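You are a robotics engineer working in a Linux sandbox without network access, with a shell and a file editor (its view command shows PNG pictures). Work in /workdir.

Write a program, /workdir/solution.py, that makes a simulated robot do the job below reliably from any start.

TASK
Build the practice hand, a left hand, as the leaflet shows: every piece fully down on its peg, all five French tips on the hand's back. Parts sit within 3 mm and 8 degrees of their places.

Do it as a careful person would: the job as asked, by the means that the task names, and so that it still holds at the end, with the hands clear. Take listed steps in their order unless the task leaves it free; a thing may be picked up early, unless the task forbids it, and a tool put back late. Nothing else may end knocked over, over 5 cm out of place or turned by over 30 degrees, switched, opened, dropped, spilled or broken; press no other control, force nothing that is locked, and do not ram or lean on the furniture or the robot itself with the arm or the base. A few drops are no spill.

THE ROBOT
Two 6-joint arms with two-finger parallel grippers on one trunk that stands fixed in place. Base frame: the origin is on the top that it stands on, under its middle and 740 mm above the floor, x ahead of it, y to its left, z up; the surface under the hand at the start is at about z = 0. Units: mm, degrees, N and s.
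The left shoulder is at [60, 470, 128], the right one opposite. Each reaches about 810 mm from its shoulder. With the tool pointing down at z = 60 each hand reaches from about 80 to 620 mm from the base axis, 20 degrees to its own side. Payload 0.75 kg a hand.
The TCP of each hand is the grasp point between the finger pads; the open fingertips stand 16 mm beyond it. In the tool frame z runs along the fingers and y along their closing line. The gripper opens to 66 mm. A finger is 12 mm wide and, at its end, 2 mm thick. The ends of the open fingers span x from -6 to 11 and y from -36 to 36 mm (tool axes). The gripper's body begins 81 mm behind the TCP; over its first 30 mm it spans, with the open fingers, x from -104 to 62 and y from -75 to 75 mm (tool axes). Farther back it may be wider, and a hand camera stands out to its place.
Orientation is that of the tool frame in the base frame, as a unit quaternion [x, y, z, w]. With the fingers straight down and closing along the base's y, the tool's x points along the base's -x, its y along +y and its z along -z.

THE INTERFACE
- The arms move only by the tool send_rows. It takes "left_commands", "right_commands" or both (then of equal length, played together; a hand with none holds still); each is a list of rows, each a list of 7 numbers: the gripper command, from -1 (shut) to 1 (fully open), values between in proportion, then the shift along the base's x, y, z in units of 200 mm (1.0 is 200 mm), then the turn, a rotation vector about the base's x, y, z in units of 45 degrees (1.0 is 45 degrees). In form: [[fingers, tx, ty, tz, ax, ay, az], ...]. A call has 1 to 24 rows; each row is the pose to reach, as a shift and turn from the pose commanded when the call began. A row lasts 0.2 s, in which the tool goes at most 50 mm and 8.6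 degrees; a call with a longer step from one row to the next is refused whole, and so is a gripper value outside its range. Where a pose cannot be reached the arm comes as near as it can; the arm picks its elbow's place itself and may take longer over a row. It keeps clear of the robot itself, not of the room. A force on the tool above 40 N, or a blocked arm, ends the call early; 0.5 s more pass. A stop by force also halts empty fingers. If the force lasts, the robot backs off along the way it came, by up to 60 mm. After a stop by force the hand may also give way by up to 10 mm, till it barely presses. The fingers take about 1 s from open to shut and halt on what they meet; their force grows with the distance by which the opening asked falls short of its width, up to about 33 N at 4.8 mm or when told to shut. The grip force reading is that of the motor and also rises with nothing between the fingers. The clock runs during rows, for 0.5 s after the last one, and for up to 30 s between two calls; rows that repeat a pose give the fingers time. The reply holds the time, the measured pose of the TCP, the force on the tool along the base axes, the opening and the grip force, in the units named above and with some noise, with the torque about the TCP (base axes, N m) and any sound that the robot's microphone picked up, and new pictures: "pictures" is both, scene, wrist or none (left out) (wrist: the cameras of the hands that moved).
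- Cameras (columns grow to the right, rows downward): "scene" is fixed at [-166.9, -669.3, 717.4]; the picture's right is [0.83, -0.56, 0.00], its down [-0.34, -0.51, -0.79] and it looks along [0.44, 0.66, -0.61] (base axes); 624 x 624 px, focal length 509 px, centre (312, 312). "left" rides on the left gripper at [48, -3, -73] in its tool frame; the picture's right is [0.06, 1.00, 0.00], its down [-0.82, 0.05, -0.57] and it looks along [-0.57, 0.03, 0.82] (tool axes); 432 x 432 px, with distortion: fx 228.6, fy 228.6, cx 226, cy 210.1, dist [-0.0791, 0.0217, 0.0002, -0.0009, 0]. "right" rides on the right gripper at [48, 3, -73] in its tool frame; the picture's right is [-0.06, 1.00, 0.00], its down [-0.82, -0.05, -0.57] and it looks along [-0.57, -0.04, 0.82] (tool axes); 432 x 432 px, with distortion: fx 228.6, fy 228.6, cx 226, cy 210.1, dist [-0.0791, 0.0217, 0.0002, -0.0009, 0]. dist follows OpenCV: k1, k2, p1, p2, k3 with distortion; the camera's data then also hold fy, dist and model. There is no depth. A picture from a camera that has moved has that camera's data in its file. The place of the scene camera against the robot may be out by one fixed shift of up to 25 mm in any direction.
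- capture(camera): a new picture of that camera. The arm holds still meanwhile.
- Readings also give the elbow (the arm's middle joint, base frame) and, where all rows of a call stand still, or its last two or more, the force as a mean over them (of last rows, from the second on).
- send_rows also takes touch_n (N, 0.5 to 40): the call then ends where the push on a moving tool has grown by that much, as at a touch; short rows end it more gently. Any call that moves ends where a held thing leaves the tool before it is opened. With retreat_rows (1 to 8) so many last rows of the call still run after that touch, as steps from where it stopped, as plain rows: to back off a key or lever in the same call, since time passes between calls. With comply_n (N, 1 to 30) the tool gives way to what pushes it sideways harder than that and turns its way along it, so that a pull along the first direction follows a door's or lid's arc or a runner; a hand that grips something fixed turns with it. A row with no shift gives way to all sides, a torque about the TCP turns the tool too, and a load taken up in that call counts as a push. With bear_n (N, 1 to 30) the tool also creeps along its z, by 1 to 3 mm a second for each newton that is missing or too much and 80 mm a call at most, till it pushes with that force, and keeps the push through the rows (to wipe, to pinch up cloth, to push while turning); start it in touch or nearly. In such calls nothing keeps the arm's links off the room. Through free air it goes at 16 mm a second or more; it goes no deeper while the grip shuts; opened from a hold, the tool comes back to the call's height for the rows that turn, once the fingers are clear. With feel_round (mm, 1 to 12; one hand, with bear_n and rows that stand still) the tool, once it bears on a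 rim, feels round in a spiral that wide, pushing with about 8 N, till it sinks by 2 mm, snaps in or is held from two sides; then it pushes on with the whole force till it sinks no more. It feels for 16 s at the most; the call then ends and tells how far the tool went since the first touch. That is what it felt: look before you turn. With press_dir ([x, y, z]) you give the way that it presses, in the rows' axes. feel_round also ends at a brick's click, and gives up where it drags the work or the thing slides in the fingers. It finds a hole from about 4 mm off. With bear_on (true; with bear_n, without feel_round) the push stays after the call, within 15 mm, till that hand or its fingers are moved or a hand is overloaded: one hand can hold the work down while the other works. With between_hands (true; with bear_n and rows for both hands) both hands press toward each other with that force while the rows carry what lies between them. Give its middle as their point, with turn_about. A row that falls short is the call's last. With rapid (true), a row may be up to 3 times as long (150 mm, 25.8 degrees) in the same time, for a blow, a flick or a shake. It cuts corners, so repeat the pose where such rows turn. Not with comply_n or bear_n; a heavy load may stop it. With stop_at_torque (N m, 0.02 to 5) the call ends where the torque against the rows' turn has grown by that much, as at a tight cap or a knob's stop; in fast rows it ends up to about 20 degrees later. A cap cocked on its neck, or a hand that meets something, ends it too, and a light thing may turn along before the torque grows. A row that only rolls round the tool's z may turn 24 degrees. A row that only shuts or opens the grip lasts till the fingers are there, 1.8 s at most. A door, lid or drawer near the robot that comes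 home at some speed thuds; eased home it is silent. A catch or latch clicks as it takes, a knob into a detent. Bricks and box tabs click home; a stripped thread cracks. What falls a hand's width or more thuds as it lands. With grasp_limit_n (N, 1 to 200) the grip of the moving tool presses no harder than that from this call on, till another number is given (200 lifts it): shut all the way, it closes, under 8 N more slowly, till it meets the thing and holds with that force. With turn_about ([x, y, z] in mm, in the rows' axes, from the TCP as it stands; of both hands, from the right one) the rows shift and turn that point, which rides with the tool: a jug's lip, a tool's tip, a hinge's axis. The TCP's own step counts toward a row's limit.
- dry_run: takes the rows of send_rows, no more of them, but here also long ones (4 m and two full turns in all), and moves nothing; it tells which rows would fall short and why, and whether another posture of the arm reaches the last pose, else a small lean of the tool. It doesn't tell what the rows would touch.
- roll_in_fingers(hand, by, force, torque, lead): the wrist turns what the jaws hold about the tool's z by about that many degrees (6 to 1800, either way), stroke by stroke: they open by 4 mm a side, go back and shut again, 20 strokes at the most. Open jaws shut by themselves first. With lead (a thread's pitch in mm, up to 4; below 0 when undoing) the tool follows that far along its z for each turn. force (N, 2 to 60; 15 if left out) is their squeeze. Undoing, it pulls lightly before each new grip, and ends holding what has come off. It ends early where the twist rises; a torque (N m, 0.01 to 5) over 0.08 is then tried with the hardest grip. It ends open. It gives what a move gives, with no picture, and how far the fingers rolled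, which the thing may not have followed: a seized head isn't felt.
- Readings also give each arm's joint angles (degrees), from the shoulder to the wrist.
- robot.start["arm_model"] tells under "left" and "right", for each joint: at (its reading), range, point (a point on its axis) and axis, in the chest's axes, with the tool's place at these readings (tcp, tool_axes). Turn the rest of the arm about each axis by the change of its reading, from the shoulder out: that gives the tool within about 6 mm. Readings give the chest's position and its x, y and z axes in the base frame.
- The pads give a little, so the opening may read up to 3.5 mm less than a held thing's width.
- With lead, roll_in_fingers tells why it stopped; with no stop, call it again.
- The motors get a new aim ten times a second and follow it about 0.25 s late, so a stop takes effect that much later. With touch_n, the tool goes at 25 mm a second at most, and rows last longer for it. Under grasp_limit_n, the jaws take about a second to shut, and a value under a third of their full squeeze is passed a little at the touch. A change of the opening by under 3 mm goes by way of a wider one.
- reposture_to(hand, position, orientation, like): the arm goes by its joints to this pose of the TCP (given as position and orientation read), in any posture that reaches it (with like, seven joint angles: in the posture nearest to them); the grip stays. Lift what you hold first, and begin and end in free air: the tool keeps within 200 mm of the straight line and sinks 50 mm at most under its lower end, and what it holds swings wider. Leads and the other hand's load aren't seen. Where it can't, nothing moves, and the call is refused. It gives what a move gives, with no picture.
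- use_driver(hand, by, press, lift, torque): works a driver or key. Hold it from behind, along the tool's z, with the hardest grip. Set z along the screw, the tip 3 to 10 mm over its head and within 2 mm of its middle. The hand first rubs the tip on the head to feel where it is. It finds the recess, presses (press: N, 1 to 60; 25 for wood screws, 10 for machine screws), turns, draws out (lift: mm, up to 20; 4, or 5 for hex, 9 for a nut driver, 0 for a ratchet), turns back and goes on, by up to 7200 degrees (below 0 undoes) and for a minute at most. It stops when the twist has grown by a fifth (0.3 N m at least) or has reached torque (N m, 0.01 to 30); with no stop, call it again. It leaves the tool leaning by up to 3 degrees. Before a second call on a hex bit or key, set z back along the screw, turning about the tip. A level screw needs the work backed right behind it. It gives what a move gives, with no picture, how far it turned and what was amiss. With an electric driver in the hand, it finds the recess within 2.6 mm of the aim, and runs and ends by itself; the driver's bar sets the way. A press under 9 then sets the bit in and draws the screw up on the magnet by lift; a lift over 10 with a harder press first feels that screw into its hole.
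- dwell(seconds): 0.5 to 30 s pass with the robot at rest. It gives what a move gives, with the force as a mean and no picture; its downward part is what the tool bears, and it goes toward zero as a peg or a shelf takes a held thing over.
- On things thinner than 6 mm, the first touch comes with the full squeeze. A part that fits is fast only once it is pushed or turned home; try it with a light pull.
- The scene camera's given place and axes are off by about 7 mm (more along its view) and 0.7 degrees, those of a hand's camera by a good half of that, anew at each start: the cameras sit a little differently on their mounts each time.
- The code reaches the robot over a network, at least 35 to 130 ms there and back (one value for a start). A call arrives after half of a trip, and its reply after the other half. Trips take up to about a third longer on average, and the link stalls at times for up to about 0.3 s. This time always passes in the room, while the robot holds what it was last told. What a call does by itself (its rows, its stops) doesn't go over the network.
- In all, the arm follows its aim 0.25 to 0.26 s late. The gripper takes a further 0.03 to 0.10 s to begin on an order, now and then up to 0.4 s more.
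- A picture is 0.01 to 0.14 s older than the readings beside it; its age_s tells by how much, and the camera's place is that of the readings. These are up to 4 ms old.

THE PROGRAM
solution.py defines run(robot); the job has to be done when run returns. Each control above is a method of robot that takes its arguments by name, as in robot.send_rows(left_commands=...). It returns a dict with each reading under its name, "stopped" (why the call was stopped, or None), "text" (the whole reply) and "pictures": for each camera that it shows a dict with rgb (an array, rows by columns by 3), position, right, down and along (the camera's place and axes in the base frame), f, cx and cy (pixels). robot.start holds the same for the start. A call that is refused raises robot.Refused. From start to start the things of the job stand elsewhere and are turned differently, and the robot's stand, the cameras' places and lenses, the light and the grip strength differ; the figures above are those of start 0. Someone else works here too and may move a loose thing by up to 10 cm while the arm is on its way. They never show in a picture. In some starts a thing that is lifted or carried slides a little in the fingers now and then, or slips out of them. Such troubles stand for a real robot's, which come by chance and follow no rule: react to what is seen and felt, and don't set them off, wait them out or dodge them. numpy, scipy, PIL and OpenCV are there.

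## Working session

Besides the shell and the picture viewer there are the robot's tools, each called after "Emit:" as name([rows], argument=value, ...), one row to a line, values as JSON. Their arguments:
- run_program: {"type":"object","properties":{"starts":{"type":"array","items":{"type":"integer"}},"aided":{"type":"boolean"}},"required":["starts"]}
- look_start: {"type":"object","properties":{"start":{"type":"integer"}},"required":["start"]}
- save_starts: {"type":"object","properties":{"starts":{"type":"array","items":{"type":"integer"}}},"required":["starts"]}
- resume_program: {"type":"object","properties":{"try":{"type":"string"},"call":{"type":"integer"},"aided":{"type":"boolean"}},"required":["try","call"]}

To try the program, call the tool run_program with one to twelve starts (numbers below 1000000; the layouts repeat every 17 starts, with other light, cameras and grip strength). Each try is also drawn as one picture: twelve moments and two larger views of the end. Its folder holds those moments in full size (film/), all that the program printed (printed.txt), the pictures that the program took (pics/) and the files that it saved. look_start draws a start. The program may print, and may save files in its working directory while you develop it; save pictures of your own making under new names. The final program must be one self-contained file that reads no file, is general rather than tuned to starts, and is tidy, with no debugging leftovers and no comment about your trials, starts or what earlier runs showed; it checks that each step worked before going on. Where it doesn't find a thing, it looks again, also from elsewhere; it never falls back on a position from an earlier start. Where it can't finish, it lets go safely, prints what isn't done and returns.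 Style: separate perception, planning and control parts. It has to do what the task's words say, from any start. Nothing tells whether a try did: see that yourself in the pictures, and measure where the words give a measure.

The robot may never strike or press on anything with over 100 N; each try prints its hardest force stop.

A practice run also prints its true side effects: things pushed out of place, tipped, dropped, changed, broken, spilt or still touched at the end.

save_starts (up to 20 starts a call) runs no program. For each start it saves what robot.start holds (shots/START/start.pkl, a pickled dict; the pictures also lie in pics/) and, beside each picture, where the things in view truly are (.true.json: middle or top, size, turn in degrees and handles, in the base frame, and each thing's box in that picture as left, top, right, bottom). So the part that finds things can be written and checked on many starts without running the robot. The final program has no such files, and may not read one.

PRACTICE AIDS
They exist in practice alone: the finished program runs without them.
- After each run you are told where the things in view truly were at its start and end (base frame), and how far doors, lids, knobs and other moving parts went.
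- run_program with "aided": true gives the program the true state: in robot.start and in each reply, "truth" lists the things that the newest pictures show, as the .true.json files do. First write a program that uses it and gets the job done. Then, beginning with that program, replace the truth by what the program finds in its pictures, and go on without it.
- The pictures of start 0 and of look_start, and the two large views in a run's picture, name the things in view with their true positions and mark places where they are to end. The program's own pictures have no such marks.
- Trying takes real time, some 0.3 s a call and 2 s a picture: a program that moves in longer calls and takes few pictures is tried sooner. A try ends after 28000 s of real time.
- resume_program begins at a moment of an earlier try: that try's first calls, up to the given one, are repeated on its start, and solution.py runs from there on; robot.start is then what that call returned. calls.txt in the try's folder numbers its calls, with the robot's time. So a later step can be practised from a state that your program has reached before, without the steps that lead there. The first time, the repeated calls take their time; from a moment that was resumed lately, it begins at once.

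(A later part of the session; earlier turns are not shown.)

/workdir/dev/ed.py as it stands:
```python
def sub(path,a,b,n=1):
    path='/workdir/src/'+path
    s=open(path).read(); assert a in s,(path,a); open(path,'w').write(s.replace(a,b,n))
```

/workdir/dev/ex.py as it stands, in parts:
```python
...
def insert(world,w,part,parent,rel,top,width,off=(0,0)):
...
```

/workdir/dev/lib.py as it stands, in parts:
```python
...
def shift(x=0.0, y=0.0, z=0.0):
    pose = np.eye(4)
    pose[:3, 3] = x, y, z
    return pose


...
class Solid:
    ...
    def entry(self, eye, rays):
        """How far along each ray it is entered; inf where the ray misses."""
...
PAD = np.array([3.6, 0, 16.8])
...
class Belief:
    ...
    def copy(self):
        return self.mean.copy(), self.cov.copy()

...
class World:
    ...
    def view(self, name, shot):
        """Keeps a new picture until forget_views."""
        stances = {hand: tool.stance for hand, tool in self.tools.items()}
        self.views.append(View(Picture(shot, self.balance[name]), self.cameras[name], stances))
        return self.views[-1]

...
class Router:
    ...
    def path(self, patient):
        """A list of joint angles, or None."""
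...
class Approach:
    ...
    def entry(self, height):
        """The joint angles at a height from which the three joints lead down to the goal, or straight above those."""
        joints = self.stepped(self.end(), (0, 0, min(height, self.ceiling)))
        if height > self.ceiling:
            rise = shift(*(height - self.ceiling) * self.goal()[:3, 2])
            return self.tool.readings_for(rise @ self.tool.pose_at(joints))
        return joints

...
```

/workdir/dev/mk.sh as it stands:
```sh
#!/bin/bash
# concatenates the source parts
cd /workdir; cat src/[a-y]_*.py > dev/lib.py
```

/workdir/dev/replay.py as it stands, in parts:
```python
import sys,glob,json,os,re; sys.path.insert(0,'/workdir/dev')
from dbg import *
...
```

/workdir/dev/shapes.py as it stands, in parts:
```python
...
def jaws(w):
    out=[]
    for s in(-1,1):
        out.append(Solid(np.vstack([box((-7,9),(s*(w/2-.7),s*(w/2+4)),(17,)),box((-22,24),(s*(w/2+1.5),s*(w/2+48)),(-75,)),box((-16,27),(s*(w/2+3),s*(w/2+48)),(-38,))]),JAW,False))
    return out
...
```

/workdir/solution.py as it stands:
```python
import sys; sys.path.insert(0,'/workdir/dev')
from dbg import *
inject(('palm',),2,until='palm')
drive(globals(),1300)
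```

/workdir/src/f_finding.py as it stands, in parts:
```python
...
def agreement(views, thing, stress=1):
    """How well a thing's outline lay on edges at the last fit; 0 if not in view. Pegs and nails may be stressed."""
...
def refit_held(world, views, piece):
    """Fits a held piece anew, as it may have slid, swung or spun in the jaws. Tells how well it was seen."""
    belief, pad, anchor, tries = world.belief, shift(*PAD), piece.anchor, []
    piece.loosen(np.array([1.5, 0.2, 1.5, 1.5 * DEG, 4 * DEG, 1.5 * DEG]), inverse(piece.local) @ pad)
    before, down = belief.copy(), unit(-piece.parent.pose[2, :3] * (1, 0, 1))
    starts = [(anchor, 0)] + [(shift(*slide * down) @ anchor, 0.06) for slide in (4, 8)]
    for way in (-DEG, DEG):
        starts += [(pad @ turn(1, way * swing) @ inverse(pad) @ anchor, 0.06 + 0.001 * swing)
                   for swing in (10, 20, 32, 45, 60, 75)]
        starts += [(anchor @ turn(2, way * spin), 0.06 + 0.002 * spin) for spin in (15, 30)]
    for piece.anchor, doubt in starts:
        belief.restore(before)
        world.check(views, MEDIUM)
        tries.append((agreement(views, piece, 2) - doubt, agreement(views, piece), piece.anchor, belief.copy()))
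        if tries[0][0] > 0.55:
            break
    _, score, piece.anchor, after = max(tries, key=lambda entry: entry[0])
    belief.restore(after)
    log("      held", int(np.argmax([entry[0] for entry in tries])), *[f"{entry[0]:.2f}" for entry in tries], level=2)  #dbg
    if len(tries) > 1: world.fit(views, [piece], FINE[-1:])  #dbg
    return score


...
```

```bash
cd /workdir; cat > /tmp/e1.py <<'EOF'
import sys; sys.path.insert(0,'/workdir/dev')
from ed import sub
sub('f_finding.py','''    """Fits a held piece anew, as it may have slid, swung or spun in the jaws. Tells how well it was seen."""
    belief, pad, anchor, tries = world.belief, shift(*PAD), piece.anchor, []
''','''    """Fits a held piece anew, as it may have slid, swung or spun in the jaws. Tells how well it was seen.

    A fit that hides much of the outline behind the jaws proves less.
    """
    belief, pad, anchor, tries, lengths = world.belief, shift(*PAD), piece.anchor, [], []
''')
sub('f_finding.py','''        tries.append((agreement(views, piece, 2) - doubt, agreement(views, piece), piece.anchor, belief.copy()))
''','''        lengths.append(1 + sum(len(view.edges[piece].points) for view in views if piece in view.edges))
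        proof = agreement(views, piece, 2) * min(1, lengths[-1] / lengths[0]) ** 0.5
        tries.append((proof - doubt, agreement(views, piece), piece.anchor, belief.copy()))
''')
sub('f_finding.py','''*[f"{entry[0]:.2f}" for entry in tries], level=2)  #dbg''','''*[f"{entry[0]:.2f}/{n}" for entry, n in zip(tries, lengths)], level=2)  #dbg''')
EOF
python /tmp/e1.py; bash dev/mk.sh; grep -h "held [1-9]" runs/028_*/full.txt runs/029_*/full.txt | cut -c1-170 | head -40; grep -h "held 0" runs/028_*/full.txt | wc -l
```

```text
[40]       held 11 0.46 0.37 0.10 0.12 -0.08 -0.09 -0.10 -0.12 -0.13 0.06 -0.07 0.48 0.43 0.27 0.03 -0.11 -0.12 0.18 -0.05
[45]       held 3 0.36 0.60 0.58 0.67 0.63 0.25 0.14 -0.11 -0.13 0.02 -0.07 0.18 0.08 0.04 0.01 -0.03 -0.12 0.16 -0.05
[51]       held 12 0.43 0.29 -0.02 0.24 0.02 -0.03 -0.07 -0.06 -0.11 0.02 -0.07 0.44 0.52 0.26 0.10 -0.00 -0.04 0.08 -0.08
[56]       held 11 0.17 0.22 0.07 0.10 0.03 -0.01 -0.06 -0.12 -0.12 0.02 -0.03 0.54 0.52 0.11 -0.02 -0.07 -0.06 0.13 0.01
[61]       held 12 0.48 0.27 -0.00 0.19 0.11 0.11 0.08 -0.08 -0.09 0.02 -0.10 0.50 0.54 0.36 0.15 0.06 0.01 0.00 -0.05
[66]       held 12 0.42 0.31 0.06 0.15 -0.05 -0.09 -0.10 -0.12 0.16 0.04 -0.03 0.39 0.48 0.20 0.09 -0.11 -0.11 0.13 -0.04
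[71]       held 11 0.31 0.45 0.20 0.05 -0.00 -0.06 -0.08 -0.12 -0.13 0.01 -0.08 0.48 0.38 0.18 0.05 -0.03 -0.05 0.15 -0.05
[76]       held 3 0.43 0.51 0.44 0.70 0.69 0.34 0.09 -0.09 -0.11 0.03 -0.07 0.18 0.12 0.08 -0.02 -0.03 -0.04 -0.00 -0.09
[82]       held 3 0.35 0.43 0.60 0.69 0.67 0.25 0.16 -0.12 -0.13 0.03 -0.08 0.16 0.07 0.04 0.00 -0.06 -0.11 0.14 -0.05
[92]       held 12 0.31 0.29 0.13 0.18 0.00 -0.09 -0.10 -0.12 -0.13 0.03 -0.07 0.39 0.46 0.20 0.06 0.04 -0.10 0.18 0.02
[105]       held 3 0.22 0.42 0.39 0.73 0.72 0.41 0.02 -0.10 -0.13 0.08 -0.09 0.08 0.11 -0.01 -0.07 -0.10 -0.13 0.10 0.00
[115]       held 11 0.37 0.66 0.29 0.05 -0.03 -0.06 -0.10 -0.12 -0.10 0.00 -0.05 0.69 0.67 0.12 0.04 -0.09 -0.10 0.08 -0.05
[120]       held 12 0.43 0.68 0.18 -0.01 -0.08 -0.09 -0.10 -0.12 0.15 0.01 -0.05 0.71 0.72 0.12 0.03 -0.11 -0.12 -0.02 -0.04
[142]       held 17 0.53 0.51 0.38 0.56 0.34 -0.07 -0.08 -0.07 -0.10 0.33 0.32 0.29 -0.04 0.04 0.02 -0.10 -0.12 0.58 0.47
[143]       held 1 0.38 0.42 0.01 0.23 0.14 -0.06 -0.08 -0.07 -0.11 0.22 0.11 0.13 -0.07 0.01 -0.07 -0.11 -0.12 0.19 0.11
[170]       held 1 0.37 0.39 0.32 0.13 -0.05 0.09 0.02 0.02 -0.08 0.22 0.13 0.31 -0.05 -0.07 -0.09 -0.11 -0.13 0.15 0.08
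[198]       held 17 0.54 0.44 0.08 0.46 0.28 0.10 0.02 0.02 -0.01 0.27 0.19 0.42 0.40 0.26 0.21 0.12 0.05 0.57 0.29
[143]       held 12 0.52 0.44 0.13 0.42 0.36 0.12 -0.08 -0.10 -0.08 0.40 0.31 0.47 0.58 0.22 0.27 0.41 0.42 0.42 0.35
[180]       held 9 0.28 0.22 0.10 0.17 0.11 0.03 0.02 -0.00 -0.02 0.29 0.20 0.23 0.16 0.12 0.04 0.03 0.04 0.13 0.12
[164]       held 17 0.42 0.34 0.07 0.27 0.16 -0.00 0.03 -0.03 -0.03 0.19 0.12 0.38 0.40 0.31 0.16 0.02 -0.00 0.45 0.35
[192]       held 9 0.17 0.15 0.05 0.07 -0.00 -0.03 -0.06 0.02 0.02 0.23 0.17 0.12 0.12 0.13 0.13 0.17 0.13 0.06 -0.02
[191]       held 3 0.38 0.29 0.28 0.39 0.36 -0.07 -0.10 -0.11 -0.13 0.24 0.17 0.13 -0.07 -0.09 -0.10 -0.12 -0.13 0.22 0.16
[215]       held 9 0.41 0.27 0.06 0.28 0.03 -0.03 -0.01 0.09 0.14 0.41 0.27 0.36 0.34 0.28 0.18 0.12 0.06 0.14 0.07
[111]       held 16 0.43 0.39 0.14 0.36 0.31 -0.04 -0.09 -0.06 0.10 0.35 0.32 0.40 0.37 0.42 0.20 0.38 0.44 0.35 0.29
[114]       held 7 0.30 0.00 -0.03 0.17 0.13 0.14 0.28 0.44 0.38 0.14 0.10 0.24 0.19 -0.02 -0.02 0.00 0.07 0.28 0.09
[55]       held 8 0.53 0.57 0.21 -0.07 -0.08 -0.09 -0.10 -0.12 0.59 -0.03 -0.09 -0.07 -0.08 -0.07 -0.10 -0.12 -0.13 0.04 -0.06
445
```

```bash
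cd /workdir; cat dev/dbg.py; cat dev/final.py
```

```text
import numpy as np, cv2, pickle, re
from lib import *
NAMES={'long finger joint':'long joint','short finger joint':'short joint','fingertip':'fingertip','thumb joint':'thumb joint','thumb tip':'thumb tip','wrist piece':'wrist piece','palm piece':'palm','gold cuff':'cuff'}
def overlay(view,scale=2,edges=None):
    pic=view.picture
    im=cv2.resize(pic.image[...,::-1],None,fx=scale,fy=scale,interpolation=cv2.INTER_CUBIC)
    for e in (view.edges if edges is None else edges).values():
        xy=e.points[:,:2]/e.points[:,2:]
        for a,b,w in zip((pic.pixels(xy)+.5)*scale-.5,(pic.pixels(xy+e.normals*e.offsets[:,None]*e.pixel)+.5)*scale-.5,e.quality):
            if w>.2: cv2.line(im,tuple(a.round().astype(int)),tuple(b.round().astype(int)),(0,0,255))
            cv2.circle(im,tuple(a.round().astype(int)),1 if scale>1.6 else 0,(0,255,0) if w>.2 else (255,0,0),-1)
    return im
def tile(ims,n):
    h=max(i.shape[0] for i in ims); w=max(i.shape[1] for i in ims)
    ims=[cv2.copyMakeBorder(i,0,h-i.shape[0],0,w-i.shape[1],0) for i in ims]
    while len(ims)%n: ims.append(np.zeros_like(ims[0]))
    return np.vstack([np.hstack(ims[i:i+n]) for i in range(0,len(ims),n)])
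def truth_pose(t):
    k=NAMES[t['name']]
    return k,shift(*t['centre'][:2],t['foot_top_z'][0])@turn(2,t['yaw']*DEG)@shift(-9.7 if k=='palm' else 0)
def tw(T): return (twist_of(T)/[1,1,1,DEG,DEG,DEG]).round(2)
np.set_printoptions(linewidth=200,suppress=True)
import copy, time
class Spy:
    """counts calls, so that a state can be saved for resume_program"""
    def __init__(s,robot,n=0): s.robot=robot; s.start=robot.start; s.n=n; s.Refused=robot.Refused; s.truth=robot.start.get('truth'); s.clock=robot.start.get('clock'); s.shots=[]
    def __getattr__(s,k):
        if k.startswith('__') or k=='robot': raise AttributeError(k)
        f=getattr(s.robot,k)
        def g(**a):
            s.n+=1; r=f(**a); s.truth=r.get('truth') or s.truth; s.clock=r.get('clock',s.clock)
            t=r.get('text','')
            for m in re.findall(r'[^\n]*(?:sound|heard|thud|click)[^\n]*',t): _log('    SOUND',m[:120],level=3)
            if r.get('stopped'): _log('    TOUCH' if 'as much as was asked' in r['stopped'] else '    STOP',r['stopped'][:160],level=3)
            return r
        return g
    def __getstate__(s): return dict(n=s.n)
    def __setstate__(s,d): s.__dict__.update(d)
def _thing_get(s): return {k:v for k,v in s.__dict__.items() if k!='solids'}
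def _thing_set(s,d): s.__dict__.update(d); s.solids=SHAPES[d['kind']]
Thing.__getstate__=_thing_get; Thing.__setstate__=_thing_set
def _arm_get(s): return {k:({a:b for a,b in v.items() if a!='pictures'} if k=='reply' else v) for k,v in s.__dict__.items()}
Arm.__getstate__=_arm_get
def save(spy,*state): pickle.dump((spy,*state),open(f'state{spy.n}.pkl','wb')); print('saved state',spy.n)
def restore(robot,path):
    spy,*state=pickle.load(open(path,'rb')); spy.__init__(robot,spy.n); return (spy,*state)
import lib,traceback,os
COUNT=[0]
def _keep(views):
    COUNT[0]+=1
    if views: cv2.imwrite(f'v{COUNT[0]:03d}.jpg',tile([overlay(v,1.5) for v in views],min(3,len(views))))
lib.keep=_keep
def _log(*a,level=1):
    line=' '.join(map(str,a)); open('full.txt','a').write(f'[{COUNT[0]}] '+line+'\n')
    if level<=lib.VERBOSE[0]: print(f'[{COUNT[0]}]',line)
lib.log=_log
def from_survey(robot,path):
    spy,world,workers=restore(robot,path); world.leaflet=None
    job=Job.__new__(Job); job.world,job.workers=world,workers; job.scout=Scout(spy,world,workers)
    job.scout.list_things(); job.steps=leaflet_steps(world.stand); return spy,job
class OutOfTime(BaseException): pass
def drive(g,limit=2700):
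    def run(robot):
        lib.VERBOSE[0]=0
        spy=Spy(robot); spy.limit=limit; job=Job(spy); advance=Job.advance; n=[0]
        def adv(self,seat):
            n[0]+=1; _log('STATE',n[0],round(spy.clock),spy.n,level=3); pickle.dump((spy,job),open(f'adv{n[0]}.pkl','wb'))
            if spy.clock>limit: raise OutOfTime
            try: return advance(self,seat)
            except Trouble: raise
            except Exception:
                _log('BUG',traceback.format_exc()[-700:],level=3); raise Trouble('bug')
        Job.advance=adv
        try: job.build()
        except BaseException as e:
            _log('BUG',traceback.format_exc()[-700:],level=3); print('ended by',type(e).__name__)
        job.finish(); pickle.dump((spy,job),open('end.pkl','wb')); print('cpu',round(time.process_time()))
    g['run']=run

def inject(kinds,count,chance=1.0,until=None):
    """practice only: lets go of upright pieces on the way to their seat"""
    left=[count]; rng=np.random.default_rng(int(re.findall(r'\d+',os.getcwd())[-1])); arrive=Fitting.arrive; follow=Arm.follow; armed=[False]
    def arrive2(self):
        armed[0]=left[0]>0 and self.piece.kind in kinds and rng.random()<chance
        try: arrive(self)
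        finally: armed[0]=False
    def follow2(self,path,pace=34.,**o):
        if armed[0] and self.asked==0 and len(path)>4:
            armed[0]=False; left[0]-=1; k=int(rng.integers(1,len(path)-1)); follow(self,path[:k],pace,**o)
            _log('    LETGO',self.tool.pose[:3,3].round(),level=3)
            self.asked=min(OPEN,self.opening+14); follow(self,path[k:k+2],pace,**o); self.fingers(self.asked); self.fingers(0)
            return 'the held thing left the tool (test)'
        return follow(self,path,pace,**o)
    Fitting.arrive=arrive2; Arm.follow=follow2
    if until:
        nxt=Job.next_seat
        Job.next_seat=lambda self: None if any(s.name==until and s.piece for s in self.seats) else nxt(self)
import glob,re,ast,sys
parts=[]
for f in sorted(glob.glob('/workdir/src/[a-y]_*.py')):
    parts.append(''.join(l for l in open(f) if not l.rstrip().endswith('#dbg')).strip('\n'))
text=re.sub(r'\n{4,}','\n\n\n','\n\n\n'.join(parts))+'\n'
tree=ast.parse(text)
names=[n.id for n in ast.walk(tree) if isinstance(n,ast.Name) and isinstance(n.ctx,ast.Load)]+[n.attr for n in ast.walk(tree) if isinstance(n,ast.Attribute) and isinstance(n.ctx,ast.Load)]
defs=[n.name for n in ast.walk(tree) if isinstance(n,(ast.FunctionDef,ast.ClassDef))]+[a.asname or a.name for n in ast.walk(tree) if isinstance(n,(ast.Import,ast.ImportFrom)) for a in n.names]
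defs+=[n.attr for n in ast.walk(tree) if isinstance(n,ast.Attribute) and isinstance(n.ctx,ast.Store)]
defs+=[n.id for n in ast.walk(tree) if isinstance(n,ast.Name) and isinstance(n.ctx,ast.Store)]+[n.arg for n in ast.walk(tree) if isinstance(n,ast.arg)]
import builtins
print('unused',sorted({d for d in defs if d not in names and not d.startswith('_')}))
print('undefined',sorted({n.id for n in ast.walk(tree) if isinstance(n,ast.Name)}-set(defs)-set(dir(builtins))-{h.name for h in ast.walk(tree) if isinstance(h,ast.ExceptHandler)}))
for fn in ast.walk(tree):
    if isinstance(fn,ast.FunctionDef):
        st={n.id for n in ast.walk(fn) if isinstance(n,ast.Name) and isinstance(n.ctx,ast.Store)}|{a.arg for a in fn.args.args}
        ld={n.id for n in ast.walk(fn) if isinstance(n,ast.Name) and isinstance(n.ctx,ast.Load)}
        if st-ld-{'_','self'}: print('  local unused',fn.name,st-ld-{'_','self'})
L=text.split('\n'); print(len(L),'lines;',sum(len(l)>120 for l in L),'over 120')
open(sys.argv[1] if len(sys.argv)>1 else '/tmp/final.py','w').write(text)
```

```bash
cd /workdir; python dev/final.py /workdir/solution.py; python -c "import solution; print('ok')"; grep -n -E "open\(|pickle|dbg|log\(|keep\(|/workdir" solution.py | head; rm -rf src_030; cp -r src src_030
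```

```text
unused ['run']
undefined []
2639 lines; 0 over 120
ok
343:    casts, cast = np.log(colours[:, [0, 2]] / colours[:, 1:2]), np.array([0.02, -0.05])
934:        scores += (np.log((light.mean(2) + 20) / (dark.mean(2) + 20)) * seen * also).sum(1)
```

Emit:
run_program(starts=[204,205,206,207,208,209,210,211,212,213,214,215], aided=false)

```text
start 204: the program ran to its end; ended at 1888 s after 1036 calls; force stops 0; side effects: none; picture: runs/030_start204/film.png
truly, at the start (base frame, mm): wrist piece middle [278.0, -154.0, 37.0], turned 104.0 degrees; gold cuff middle [110.0, -168.0, 12.0], turned 102.0 degrees; palm piece middle [438.0, -290.0, 14.0], turned -91.0 degrees; long finger joint middle [133.0, 217.0, 30.0], turned -114.0 degrees; short finger joint middle [103.0, 144.0, 22.0], turned -138.0 degrees; fingertip middle [129.0, 0.0, 22.0], turned -22.0 degrees; long finger joint middle [277.0, 123.0, 30.0], turned 0.0 degrees; short finger joint middle [77.0, 274.0, 22.0], turned -171.0 degrees; fingertip middle [136.0, -73.0, 22.0], turned -47.0 degrees; long finger joint middle [204.0, 371.0, 24.0], turned -155.0 degrees; short finger joint middle [64.0, 118.0, 22.0], turned 24.0 degrees; fingertip middle [251.0, 392.0, 16.0], turned 44.0 degrees; long finger joint middle [298.0, 344.0, 9.0], turned -1.0 degrees; short finger joint middle [36.0, 170.0, 16.0], turned -162.0 degrees; fingertip middle [188.0, -46.0, 22.0], turned 23.0 degrees; thumb joint middle [176.0, 21.0, 26.0], turned -127.0 degrees
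truly, at the end (base frame, mm): wrist piece middle [275.0, -10.0, 55.0], turned 90.0 degrees; gold cuff middle [276.0, -9.0, 30.0], turned 91.0 degrees; palm piece middle [275.0, -20.0, 118.0], turned -90.0 degrees; long finger joint middle [275.0, 3.0, 175.0], turned 88.0 degrees; short finger joint middle [275.0, 34.0, 193.0], turned -89.0 degrees; fingertip middle [275.0, -23.0, 228.0], turned -90.0 degrees; long finger joint middle [275.0, 29.0, 165.0], turned -90.0 degrees; short finger joint middle [276.0, -49.0, 203.0], turned -85.0 degrees; fingertip middle [275.0, 38.0, 213.0], turned -91.0 degrees; long finger joint middle [275.0, -21.0, 179.0], turned -90.0 degrees; short finger joint middle [275.0, -22.0, 208.0], turned 90.0 degrees; fingertip middle [275.0, -52.0, 223.0], turned -85.0 degrees; long finger joint middle [275.0, -46.0, 174.0], turned 92.0 degrees; short finger joint middle [275.0, 5.0, 204.0], turned 86.0 degrees; fingertip middle [275.0, 6.0, 224.0], turned -93.0 degrees; thumb joint middle [276.0, -73.0, 130.0], turned 90.0 degrees
The practice hand is built.

start 205: the program ran to its end; ended at 1699 s after 1032 calls; force stops 0; side effects: none; picture: runs/030_start205/film.png
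truly, at the start (base frame, mm): wrist piece middle [300.0, -127.0, 37.0], turned -87.0 degrees; gold cuff middle [217.0, -206.0, 12.0], turned -101.0 degrees; palm piece middle [325.0, -252.0, 56.0], turned -90.0 degrees; long finger joint middle [415.0, 187.0, 30.0], turned 5.0 degrees; short finger joint middle [315.0, 171.0, 22.0], turned 175.0 degrees; fingertip middle [167.0, 125.0, 22.0], turned 135.0 degrees; long finger joint middle [120.0, 171.0, 30.0], turned 70.0 degrees; short finger joint middle [446.0, 315.0, 16.0], turned -177.0 degrees; fingertip middle [376.0, 127.0, 22.0], turned -96.0 degrees; long finger joint middle [178.0, -54.0, 30.0], turned 151.0 degrees; short finger joint middle [197.0, -96.0, 22.0], turned -128.0 degrees; fingertip middle [187.0, 78.0, 22.0], turned 114.0 degrees; long finger joint middle [113.0, 249.0, 30.0], turned -131.0 degrees; short finger joint middle [451.0, 352.0, 8.0], turned -91.0 degrees; fingertip middle [334.0, 309.0, 22.0], turned -97.0 degrees; thumb joint middle [139.0, -121.0, 26.0], turned -43.0 degrees
truly, at the end (base frame, mm): wrist piece middle [325.0, 40.0, 55.0], turned -90.0 degrees; gold cuff middle [325.0, 40.0, 30.0], turned -89.0 degrees; palm piece middle [325.0, 30.0, 118.0], turned -89.0 degrees; long finger joint middle [324.0, 79.0, 165.0], turned -89.0 degrees; short finger joint middle [324.0, 85.0, 193.0], turned 90.0 degrees; fingertip middle [324.0, 88.0, 213.0], turned -88.0 degrees; long finger joint middle [325.0, 54.0, 175.0], turned 91.0 degrees; short finger joint middle [325.0, 56.0, 204.0], turned 91.0 degrees; fingertip middle [325.0, 28.0, 228.0], turned -88.0 degrees; long finger joint middle [326.0, 29.0, 179.0], turned 92.0 degrees; short finger joint middle [326.0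, 28.0, 208.0], turned -87.0 degrees; fingertip middle [325.0, 57.0, 224.0], turned -88.0 degrees; long finger joint middle [326.0, 5.0, 174.0], turned 91.0 degrees; short finger joint middle [326.0, 1.0, 203.0], turned -89.0 degrees; fingertip middle [326.0, -2.0, 223.0], turned -88.0 degrees; thumb joint middle [327.0, -24.0, 130.0], turned -89.0 degrees
The practice hand is built.

start 206: the program ran to its end; ended at 1545 s after 924 calls; force stops 0; side effects: none; picture: runs/030_start206/film.png
truly, at the start (base frame, mm): wrist piece middle [335.0, -95.0, 37.0], turned -90.0 degrees; gold cuff middle [283.0, -229.0, 12.0], turned -112.0 degrees; palm piece middle [408.0, -188.0, 56.0], turned -38.0 degrees; long finger joint middle [270.0, 407.0, 24.0], turned 43.0 degrees; short finger joint middle [251.0, 43.0, 22.0], turned -63.0 degrees; fingertip middle [463.0, 235.0, 22.0], turned 82.0 degrees; long finger joint middle [444.0, 182.0, 30.0], turned -159.0 degrees; short finger joint middle [406.0, 352.0, 22.0], turned 158.0 degrees; fingertip middle [177.0, 358.0, 22.0], turned -82.0 degrees; long finger joint middle [199.0, 166.0, 30.0], turned 163.0 degrees; short finger joint middle [454.0, 398.0, 16.0], turned 83.0 degrees; fingertip middle [422.0, 140.0, 22.0], turned -166.0 degrees; long finger joint middle [367.0, 305.0, 30.0], turned 161.0 degrees; short finger joint middle [170.0, 229.0, 22.0], turned 64.0 degrees; fingertip middle [405.0, -72.0, 22.0], turned -180.0 degrees; thumb joint middle [174.0, -111.0, 26.0], turned -175.0 degrees
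truly, at the end (base frame, mm): wrist piece middle [375.0, 40.0, 55.0], turned -90.0 degrees; gold cuff middle [375.0, 39.0, 30.0], turned 90.0 degrees; palm piece middle [375.0, 31.0, 118.0], turned -89.0 degrees; long finger joint middle [376.0, 5.0, 174.0], turned 94.0 degrees; short finger joint middle [375.0, 85.0, 193.0], turned -89.0 degrees; fingertip middle [375.0, -2.0, 223.0], turned -87.0 degrees; long finger joint middle [375.0, 79.0, 165.0], turned 91.0 degrees; short finger joint middle [376.0, 29.0, 208.0], turned -89.0 degrees; fingertip middle [375.0, 56.0, 224.0], turned -88.0 degrees; long finger joint middle [375.0, 54.0, 175.0], turned 93.0 degrees; short finger joint middle [376.0, 1.0, 203.0], turned -87.0 degrees; fingertip middle [375.0, 88.0, 213.0], turned -88.0 degrees; long finger joint middle [376.0, 30.0, 180.0], turned -89.0 degrees; short finger joint middle [375.0, 55.0, 204.0], turned -88.0 degrees; fingertip middle [375.0, 29.0, 228.0], turned -89.0 degrees; thumb joint middle [376.0, -23.0, 130.0], turned -90.0 degrees
little fingertip: the fingertip is no longer there
The practice hand is built.

start 207: the program ran to its end; ended at 1914 s after 998 calls; force stops 0; side effects: none; picture: runs/030_start207/film.png
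truly, at the start (base frame, mm): wrist piece middle [235.0, -145.0, 37.0], turned -90.0 degrees; gold cuff middle [155.0, -314.0, 12.0], turned -177.0 degrees; palm piece middle [294.0, -247.0, 56.0], turned 57.0 degrees; long finger joint middle [115.0, 189.0, 30.0], turned -40.0 degrees; short finger joint middle [174.0, 74.0, 22.0], turned 142.0 degrees; fingertip middle [242.0, 412.0, 16.0], turned 17.0 degrees; long finger joint middle [364.0, 84.0, 30.0], turned 14.0 degrees; short finger joint middle [87.0, -72.0, 22.0], turned -75.0 degrees; fingertip middle [34.0, 181.0, 8.0], turned -95.0 degrees; long finger joint middle [194.0, 208.0, 30.0], turned -107.0 degrees; short finger joint middle [31.0, 255.0, 8.0], turned 99.0 degrees; fingertip middle [247.0, 336.0, 8.0], turned -176.0 degrees; long finger joint middle [278.0, 231.0, 30.0], turned -90.0 degrees; short finger joint middle [171.0, -225.0, 22.0], turned -137.0 degrees; fingertip middle [95.0, 14.0, 22.0], turned 36.0 degrees; thumb joint middle [197.0, 134.0, 26.0], turned -49.0 degrees
truly, at the end (base frame, mm): wrist piece middle [275.0, -10.0, 55.0], turned -89.0 degrees; gold cuff middle [276.0, -9.0, 30.0], turned -91.0 degrees; palm piece middle [275.0, -20.0, 118.0], turned -89.0 degrees; long finger joint middle [276.0, -21.0, 180.0], turned 93.0 degrees; short finger joint middle [275.0, 6.0, 204.0], turned -89.0 degrees; fingertip middle [275.0, 7.0, 224.0], turned -89.0 degrees; long finger joint middle [275.0, 29.0, 165.0], turned -89.0 degrees; short finger joint middle [275.0, 35.0, 193.0], turned -90.0 degrees; fingertip middle [275.0, -22.0, 228.0], turned -90.0 degrees; long finger joint middle [276.0, -45.0, 174.0], turned 91.0 degrees; short finger joint middle [276.0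, -49.0, 203.0], turned -89.0 degrees; fingertip middle [276.0, -51.0, 223.0], turned -90.0 degrees; long finger joint middle [275.0, 4.0, 175.0], turned 91.0 degrees; short finger joint middle [276.0, -21.0, 208.0], turned -89.0 degrees; fingertip middle [275.0, 38.0, 213.0], turned -90.0 degrees; thumb joint middle [276.0, -73.0, 130.0], turned 91.0 degrees
The practice hand is built.

start 208: the program ran to its end; ended at 1694 s after 965 calls; force stops 0; side effects: none; picture: runs/030_start208/film.png
truly, at the start (base frame, mm): wrist piece middle [262.0, -62.0, 37.0], turned 35.0 degrees; gold cuff middle [163.0, -215.0, 12.0], turned -173.0 degrees; palm piece middle [326.0, -195.0, 56.0], turned 98.0 degrees; long finger joint middle [209.0, 355.0, 24.0], turned -85.0 degrees; short finger joint middle [208.0, 285.0, 22.0], turned -110.0 degrees; fingertip middle [382.0, 104.0, 22.0], turned 49.0 degrees; long finger joint middle [465.0, -119.0, 30.0], turned 41.0 degrees; short finger joint middle [403.0, 270.0, 22.0], turned 172.0 degrees; fingertip middle [279.0, 304.0, 22.0], turned 151.0 degrees; long finger joint middle [189.0, -81.0, 30.0], turned 30.0 degrees; short finger joint middle [204.0, 63.0, 22.0], turned 161.0 degrees; fingertip middle [276.0, -144.0, 22.0], turned 27.0 degrees; long finger joint middle [365.0, 277.0, 30.0], turned 0.0 degrees; short finger joint middle [400.0, 381.0, 16.0], turned 160.0 degrees; fingertip middle [452.0, 215.0, 22.0], turned -68.0 degrees; thumb joint middle [280.0, 57.0, 26.0], turned 74.0 degrees
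truly, at the end (base frame, mm): wrist piece middle [375.0, -10.0, 55.0], turned 90.0 degrees; gold cuff middle [376.0, -8.0, 30.0], turned 89.0 degrees; palm piece middle [376.0, -20.0, 118.0], turned -88.0 degrees; long finger joint middle [376.0, -46.0, 174.0], turned 92.0 degrees; short finger joint middle [376.0, -49.0, 203.0], turned 91.0 degrees; fingertip middle [373.0, 38.0, 213.0], turned -89.0 degrees; long finger joint middle [374.0, 29.0, 165.0], turned -88.0 degrees; short finger joint middle [375.0, 6.0, 204.0], turned -87.0 degrees; fingertip middle [376.0, -22.0, 228.0], turned -90.0 degrees; long finger joint middle [376.0, -21.0, 179.0], turned -88.0 degrees; short finger joint middle [374.0, 35.0, 193.0], turned 92.0 degrees; fingertip middle [376.0, -52.0, 223.0], turned -91.0 degrees; long finger joint middle [375.0, 4.0, 175.0], turned 93.0 degrees; short finger joint middle [376.0, -22.0, 208.0], turned -89.0 degrees; fingertip middle [374.0, 6.0, 224.0], turned -87.0 degrees; thumb joint middle [377.0, -74.0, 130.0], turned -88.0 degrees
The practice hand is built.

start 209: the program ran to its end; ended at 1889 s after 1025 calls; force stops 0; side effects: none; picture: runs/030_start209/film.png
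truly, at the start (base frame, mm): wrist piece middle [280.0, -128.0, 37.0], turned -121.0 degrees; gold cuff middle [58.0, -240.0, 12.0], turned 159.0 degrees; palm piece middle [351.0, -292.0, 56.0], turned 136.0 degrees; long finger joint middle [270.0, 124.0, 30.0], turned -39.0 degrees; short finger joint middle [177.0, -51.0, 22.0], turned -26.0 degrees; fingertip middle [102.0, 24.0, 22.0], turned 29.0 degrees; long finger joint middle [172.0, 261.0, 30.0], turned -26.0 degrees; short finger joint middle [182.0, 76.0, 22.0], turned 106.0 degrees; fingertip middle [82.0, -16.0, 22.0], turned 53.0 degrees; long finger joint middle [208.0, 344.0, 9.0], turned -176.0 degrees; short finger joint middle [349.0, 354.0, 16.0], turned 80.0 degrees; fingertip middle [101.0, 152.0, 22.0], turned 29.0 degrees; long finger joint middle [104.0, 211.0, 30.0], turned 141.0 degrees; short finger joint middle [181.0, -159.0, 22.0], turned -142.0 degrees; fingertip middle [180.0, -100.0, 22.0], turned 69.0 degrees; thumb joint middle [193.0, 134.0, 26.0], turned 70.0 degrees
truly, at the end (base frame, mm): wrist piece middle [275.0, -10.0, 55.0], turned -89.0 degrees; gold cuff middle [276.0, -8.0, 30.0], turned 89.0 degrees; palm piece middle [275.0, -20.0, 118.0], turned -87.0 degrees; long finger joint middle [273.0, 29.0, 165.0], turned -88.0 degrees; short finger joint middle [273.0, 34.0, 193.0], turned 92.0 degrees; fingertip middle [277.0, -51.0, 223.0], turned -88.0 degrees; long finger joint middle [276.0, -21.0, 179.0], turned 93.0 degrees; short finger joint middle [277.0, -49.0, 203.0], turned 91.0 degrees; fingertip middle [274.0, 6.0, 224.0], turned -90.0 degrees; long finger joint middle [277.0, -45.0, 174.0], turned 91.0 degrees; short finger joint middle [276.0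, -22.0, 208.0], turned -88.0 degrees; fingertip middle [276.0, -22.0, 228.0], turned -88.0 degrees; long finger joint middle [274.0, 3.0, 175.0], turned -88.0 degrees; short finger joint middle [274.0, 5.0, 204.0], turned 91.0 degrees; fingertip middle [272.0, 38.0, 213.0], turned -90.0 degrees; thumb joint middle [278.0, -73.0, 130.0], turned -87.0 degrees
ring finger's short joint: the short joint is no longer there
The practice hand is built.

start 210: the program ran to its end; ended at 1703 s after 965 calls; force stops 0; side effects: none; picture: runs/030_start210/film.png
truly, at the start (base frame, mm): wrist piece middle [285.0, -145.0, 37.0], turned -90.0 degrees; gold cuff middle [236.0, -240.0, 12.0], turned 89.0 degrees; palm piece middle [366.0, -270.0, 56.0], turned -66.0 degrees; long finger joint middle [243.0, 154.0, 30.0], turned -71.0 degrees; short finger joint middle [208.0, 57.0, 22.0], turned 110.0 degrees; fingertip middle [317.0, 214.0, 22.0], turned 162.0 degrees; long finger joint middle [410.0, 299.0, 30.0], turned -154.0 degrees; short finger joint middle [410.0, 121.0, 22.0], turned -159.0 degrees; fingertip middle [323.0, 352.0, 16.0], turned -59.0 degrees; long finger joint middle [416.0, 50.0, 30.0], turned -96.0 degrees; short finger joint middle [221.0, -88.0, 22.0], turned 124.0 degrees; fingertip middle [377.0, 171.0, 22.0], turned -4.0 degrees; long finger joint middle [218.0, 356.0, 24.0], turned 94.0 degrees; short finger joint middle [201.0, -4.0, 22.0], turned 12.0 degrees; fingertip middle [136.0, -35.0, 22.0], turned 103.0 degrees; thumb joint middle [402.0, -150.0, 26.0], turned -30.0 degrees
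truly, at the end (base frame, mm): wrist piece middle [325.0, -10.0, 55.0], turned -90.0 degrees; gold cuff middle [326.0, -9.0, 30.0], turned 91.0 degrees; palm piece middle [325.0, -20.0, 118.0], turned -88.0 degrees; long finger joint middle [326.0, -21.0, 179.0], turned -90.0 degrees; short finger joint middle [326.0, -22.0, 208.0], turned 90.0 degrees; fingertip middle [326.0, -22.0, 228.0], turned -89.0 degrees; long finger joint middle [325.0, 3.0, 175.0], turned 92.0 degrees; short finger joint middle [323.0, 34.0, 193.0], turned 93.0 degrees; fingertip middle [326.0, -52.0, 223.0], turned -89.0 degrees; long finger joint middle [324.0, 29.0, 165.0], turned -88.0 degrees; short finger joint middle [325.0, 5.0, 204.0], turned 92.0 degrees; fingertip middle [324.0, 6.0, 224.0], turned -88.0 degrees; long finger joint middle [326.0, -46.0, 174.0], turned -89.0 degrees; short finger joint middle [326.0, -49.0, 203.0], turned 90.0 degrees; fingertip middle [323.0, 38.0, 213.0], turned -89.0 degrees; thumb joint middle [327.0, -74.0, 130.0], turned -88.0 degrees
index fingertip: the fingertip is no longer there
The practice hand is built.

start 211: the program ran to its end; ended at 2035 s after 1006 calls; force stops 0; side effects: none; picture: runs/030_start211/film.png
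truly, at the start (base frame, mm): wrist piece middle [300.0, -135.0, 37.0], turned -133.0 degrees; gold cuff middle [181.0, -314.0, 12.0], turned 169.0 degrees; palm piece middle [329.0, -275.0, 56.0], turned -15.0 degrees; long finger joint middle [163.0, 19.0, 30.0], turned 77.0 degrees; short finger joint middle [277.0, 143.0, 22.0], turned -57.0 degrees; fingertip middle [136.0, 186.0, 22.0], turned -71.0 degrees; long finger joint middle [250.0, 238.0, 30.0], turned -35.0 degrees; short finger joint middle [142.0, 349.0, 8.0], turned 8.0 degrees; fingertip middle [102.0, 248.0, 22.0], turned -109.0 degrees; long finger joint middle [461.0, 329.0, 24.0], turned 89.0 degrees; short finger joint middle [261.0, 394.0, 16.0], turned 124.0 degrees; fingertip middle [87.0, -47.0, 22.0], turned -9.0 degrees; long finger joint middle [230.0, -187.0, 30.0], turned -162.0 degrees; short finger joint middle [63.0, 236.0, 22.0], turned 27.0 degrees; fingertip middle [20.0, 201.0, 7.0], turned 124.0 degrees; thumb joint middle [186.0, 117.0, 26.0], turned 157.0 degrees
truly, at the end (base frame, mm): wrist piece middle [275.0, -10.0, 55.0], turned -90.0 degrees; gold cuff middle [275.0, -9.0, 30.0], turned -90.0 degrees; palm piece middle [275.0, -19.0, 118.0], turned -90.0 degrees; long finger joint middle [275.0, -45.0, 174.0], turned 90.0 degrees; short finger joint middle [276.0, 35.0, 193.0], turned -90.0 degrees; fingertip middle [275.0, -22.0, 228.0], turned -94.0 degrees; long finger joint middle [275.0, -21.0, 179.0], turned 89.0 degrees; short finger joint middle [275.0, -49.0, 203.0], turned 87.0 degrees; fingertip middle [275.0, 7.0, 224.0], turned -92.0 degrees; long finger joint middle [276.0, 29.0, 165.0], turned -90.0 degrees; short finger joint middle [276.0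, 6.0, 204.0], turned -92.0 degrees; fingertip middle [276.0, 38.0, 213.0], turned -90.0 degrees; long finger joint middle [275.0, 4.0, 175.0], turned -92.0 degrees; short finger joint middle [275.0, -22.0, 208.0], turned -94.0 degrees; fingertip middle [275.0, -51.0, 223.0], turned -93.0 degrees; thumb joint middle [275.0, -73.0, 130.0], turned 90.0 degrees
thumb joint: the thumb joint is no longer there
The practice hand is built.

start 212: the program ran to its end; ended at 1797 s after 1061 calls; force stops 0; side effects: none; picture: runs/030_start212/film.png
truly, at the start (base frame, mm): wrist piece middle [267.0, -31.0, 37.0], turned -67.0 degrees; gold cuff middle [377.0, -112.0, 12.0], turned -47.0 degrees; palm piece middle [409.0, -187.0, 56.0], turned 180.0 degrees; long finger joint middle [381.0, 246.0, 30.0], turned 32.0 degrees; short finger joint middle [176.0, 367.0, 22.0], turned 179.0 degrees; fingertip middle [320.0, 282.0, 22.0], turned -62.0 degrees; long finger joint middle [400.0, 360.0, 30.0], turned -100.0 degrees; short finger joint middle [191.0, 246.0, 22.0], turned -141.0 degrees; fingertip middle [468.0, 360.0, 22.0], turned 19.0 degrees; long finger joint middle [84.0, 323.0, 24.0], turned 116.0 degrees; short finger joint middle [205.0, -53.0, 22.0], turned 35.0 degrees; fingertip middle [496.0, 304.0, 8.0], turned 78.0 degrees; long finger joint middle [309.0, 153.0, 30.0], turned -117.0 degrees; short finger joint middle [209.0, 338.0, 22.0], turned 27.0 degrees; fingertip middle [138.0, 182.0, 8.0], turned -90.0 degrees; thumb joint middle [204.0, 141.0, 26.0], turned 98.0 degrees
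truly, at the end (base frame, mm): wrist piece middle [375.0, 40.0, 55.0], turned -91.0 degrees; gold cuff middle [375.0, 41.0, 30.0], turned 89.0 degrees; palm piece middle [375.0, 30.0, 118.0], turned -91.0 degrees; long finger joint middle [375.0, 79.0, 165.0], turned -91.0 degrees; short finger joint middle [375.0, 1.0, 203.0], turned -92.0 degrees; fingertip middle [375.0, 56.0, 224.0], turned -88.0 degrees; long finger joint middle [375.0, 29.0, 179.0], turned 91.0 degrees; short finger joint middle [375.0, 55.0, 204.0], turned 90.0 degrees; fingertip middle [375.0, 89.0, 213.0], turned -90.0 degrees; long finger joint middle [375.0, 4.0, 174.0], turned -91.0 degrees; short finger joint middle [375.0, 85.0, 193.0], turned 90.0 degrees; fingertip middle [374.0, -2.0, 223.0], turned -92.0 degrees; long finger joint middle [375.0, 54.0, 175.0], turned -91.0 degrees; short finger joint middle [375.0, 28.0, 208.0], turned 90.0 degrees; fingertip middle [374.0, 28.0, 228.0], turned -90.0 degrees; thumb joint middle [374.0, -23.0, 130.0], turned -91.0 degrees
The practice hand is built.

start 213: the program ran to its end; ended at 1877 s after 1028 calls; force stops 0; side effects: none; picture: runs/030_start213/film.png
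truly, at the start (base frame, mm): wrist piece middle [308.0, -123.0, 37.0], turned 78.0 degrees; gold cuff middle [130.0, -157.0, 12.0], turned -25.0 degrees; palm piece middle [353.0, -247.0, 56.0], turned 103.0 degrees; long finger joint middle [345.0, 347.0, 9.0], turned 11.0 degrees; short finger joint middle [269.0, 228.0, 22.0], turned -23.0 degrees; fingertip middle [296.0, 131.0, 22.0], turned 131.0 degrees; long finger joint middle [250.0, 184.0, 30.0], turned -87.0 degrees; short finger joint middle [119.0, 364.0, 16.0], turned 69.0 degrees; fingertip middle [197.0, 145.0, 22.0], turned 113.0 degrees; long finger joint middle [397.0, -123.0, 30.0], turned 51.0 degrees; fingertip middle [301.0, 84.0, 22.0], turned -174.0 degrees; long finger joint middle [153.0, 161.0, 30.0], turned -170.0 degrees; short finger joint middle [416.0, 229.0, 22.0], turned -114.0 degrees; fingertip middle [151.0, -28.0, 22.0], turned 171.0 degrees; thumb joint middle [226.0, -122.0, 26.0], turned -64.0 degrees; thumb tip middle [249.0, -209.0, 24.0], turned 161.0 degrees
truly, at the end (base frame, mm): wrist piece middle [325.0, -10.0, 55.0], turned 91.0 degrees; gold cuff middle [326.0, -8.0, 30.0], turned -90.0 degrees; palm piece middle [326.0, -20.0, 118.0], turned -88.0 degrees; long finger joint middle [327.0, -46.0, 174.0], turned -90.0 degrees; short finger joint middle [326.0, -21.0, 208.0], turned 94.0 degrees; fingertip middle [323.0, 38.0, 213.0], turned -88.0 degrees; long finger joint middle [325.0, 4.0, 175.0], turned -88.0 degrees; short finger joint middle [327.0, -49.0, 203.0], turned 90.0 degrees; fingertip middle [326.0, -51.0, 223.0], turned -89.0 degrees; long finger joint middle [323.0, 29.0, 165.0], turned -87.0 degrees; short finger joint middle [325.0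, 5.0, 204.0], turned 91.0 degrees; fingertip middle [326.0, -22.0, 228.0], turned -87.0 degrees; long finger joint middle [326.0, -21.0, 180.0], turned -86.0 degrees; short finger joint middle [323.0, 34.0, 193.0], turned -88.0 degrees; fingertip middle [324.0, 6.0, 224.0], turned -89.0 degrees; thumb joint middle [328.0, -73.0, 130.0], turned -88.0 degrees
The practice hand is built.

start 214: the program ran to its end; ended at 1884 s after 1046 calls; force stops 0; side effects: none; picture: runs/030_start214/film.png
truly, at the start (base frame, mm): wrist piece middle [220.0, -237.0, 37.0], turned -1.0 degrees; gold cuff middle [49.0, -137.0, 11.0], turned 172.0 degrees; palm piece middle [317.0, -258.0, 56.0], turned -132.0 degrees; long finger joint middle [191.0, 264.0, 30.0], turned 47.0 degrees; short finger joint middle [138.0, 243.0, 22.0], turned -169.0 degrees; fingertip middle [-2.0, 252.0, 16.0], turned -55.0 degrees; long finger joint middle [188.0, 61.0, 30.0], turned 47.0 degrees; short finger joint middle [141.0, 68.0, 22.0], turned 103.0 degrees; fingertip middle [94.0, 6.0, 22.0], turned -26.0 degrees; long finger joint middle [220.0, 345.0, 9.0], turned 12.0 degrees; short finger joint middle [85.0, -48.0, 22.0], turned 7.0 degrees; fingertip middle [257.0, 172.0, 22.0], turned 152.0 degrees; long finger joint middle [269.0, 218.0, 30.0], turned -6.0 degrees; short finger joint middle [216.0, 223.0, 22.0], turned -165.0 degrees; fingertip middle [322.0, 405.0, 16.0], turned -9.0 degrees; thumb joint middle [158.0, -195.0, 26.0], turned -147.0 degrees
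truly, at the end (base frame, mm): wrist piece middle [275.0, -10.0, 55.0], turned 90.0 degrees; gold cuff middle [276.0, -9.0, 30.0], turned 90.0 degrees; palm piece middle [275.0, -20.0, 118.0], turned -91.0 degrees; long finger joint middle [275.0, -21.0, 179.0], turned -89.0 degrees; short finger joint middle [275.0, -49.0, 203.0], turned -89.0 degrees; fingertip middle [276.0, 38.0, 213.0], turned -90.0 degrees; long finger joint middle [276.0, 29.0, 165.0], turned 89.0 degrees; short finger joint middle [276.0, 34.0, 193.0], turned 90.0 degrees; fingertip middle [275.0, 6.0, 224.0], turned -91.0 degrees; long finger joint middle [274.0, -46.0, 174.0], turned 92.0 degrees; short finger joint middle [275.0, -22.0, 208.0], turned 90.0 degrees; fingertip middle [275.0, -23.0, 228.0], turned -92.0 degrees; long finger joint middle [275.0, 4.0, 175.0], turned 89.0 degrees; short finger joint middle [275.0, 5.0, 204.0], turned -91.0 degrees; fingertip middle [274.0, -51.0, 223.0], turned -89.0 degrees; thumb joint middle [274.0, -73.0, 130.0], turned -91.0 degrees
cuff: the cuff is no longer there
cuff: the right arm was stopped: stopped in row 9 (right hand): the held thing left the tool; the commanded pose is now the measured one
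The practice hand is built.

start 215: the program ran to its end; ended at 1777 s after 1042 calls; force stops 0; side effects: none; picture: runs/030_start215/film.png
truly, at the start (base frame, mm): wrist piece middle [255.0, -78.0, 37.0], turned -28.0 degrees; gold cuff middle [48.0, -117.0, 10.0], turned -143.0 degrees; palm piece middle [352.0, -241.0, 56.0], turned -143.0 degrees; long finger joint middle [190.0, 251.0, 30.0], turned -109.0 degrees; short finger joint middle [248.0, 274.0, 22.0], turned 76.0 degrees; fingertip middle [180.0, 196.0, 22.0], turned -12.0 degrees; long finger joint middle [343.0, 131.0, 30.0], turned 12.0 degrees; short finger joint middle [189.0, 92.0, 22.0], turned -138.0 degrees; fingertip middle [102.0, -51.0, 22.0], turned 34.0 degrees; long finger joint middle [275.0, 353.0, 30.0], turned -46.0 degrees; short finger joint middle [99.0, 166.0, 22.0], turned 119.0 degrees; fingertip middle [62.0, 161.0, 22.0], turned -82.0 degrees; long finger joint middle [351.0, 394.0, 9.0], turned -1.0 degrees; short finger joint middle [275.0, 165.0, 22.0], turned 38.0 degrees; fingertip middle [221.0, 360.0, 22.0], turned 6.0 degrees; thumb joint middle [171.0, -180.0, 26.0], turned -16.0 degrees
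truly, at the end (base frame, mm): wrist piece middle [275.0, 40.0, 55.0], turned -90.0 degrees; gold cuff middle [275.0, 41.0, 30.0], turned 89.0 degrees; palm piece middle [275.0, 31.0, 118.0], turned -90.0 degrees; long finger joint middle [275.0, 80.0, 165.0], turned -90.0 degrees; short finger joint middle [275.0, 1.0, 203.0], turned -88.0 degrees; fingertip middle [275.0, 89.0, 213.0], turned -89.0 degrees; long finger joint middle [275.0, 54.0, 175.0], turned 90.0 degrees; short finger joint middle [275.0, 29.0, 208.0], turned -97.0 degrees; fingertip middle [275.0, 28.0, 228.0], turned -98.0 degrees; long finger joint middle [275.0, 30.0, 179.0], turned -93.0 degrees; short finger joint middle [275.0, 56.0, 204.0], turned 91.0 degrees; fingertip middle [274.0, -1.0, 223.0], turned -87.0 degrees; long finger joint middle [275.0, 5.0, 174.0], turned 92.0 degrees; short finger joint middle [275.0, 85.0, 193.0], turned -89.0 degrees; fingertip middle [275.0, 57.0, 224.0], turned -89.0 degrees; thumb joint middle [275.0, -23.0, 130.0], turned 89.0 degrees
index finger's long joint: the left arm finds no way
The practice hand is built.
```

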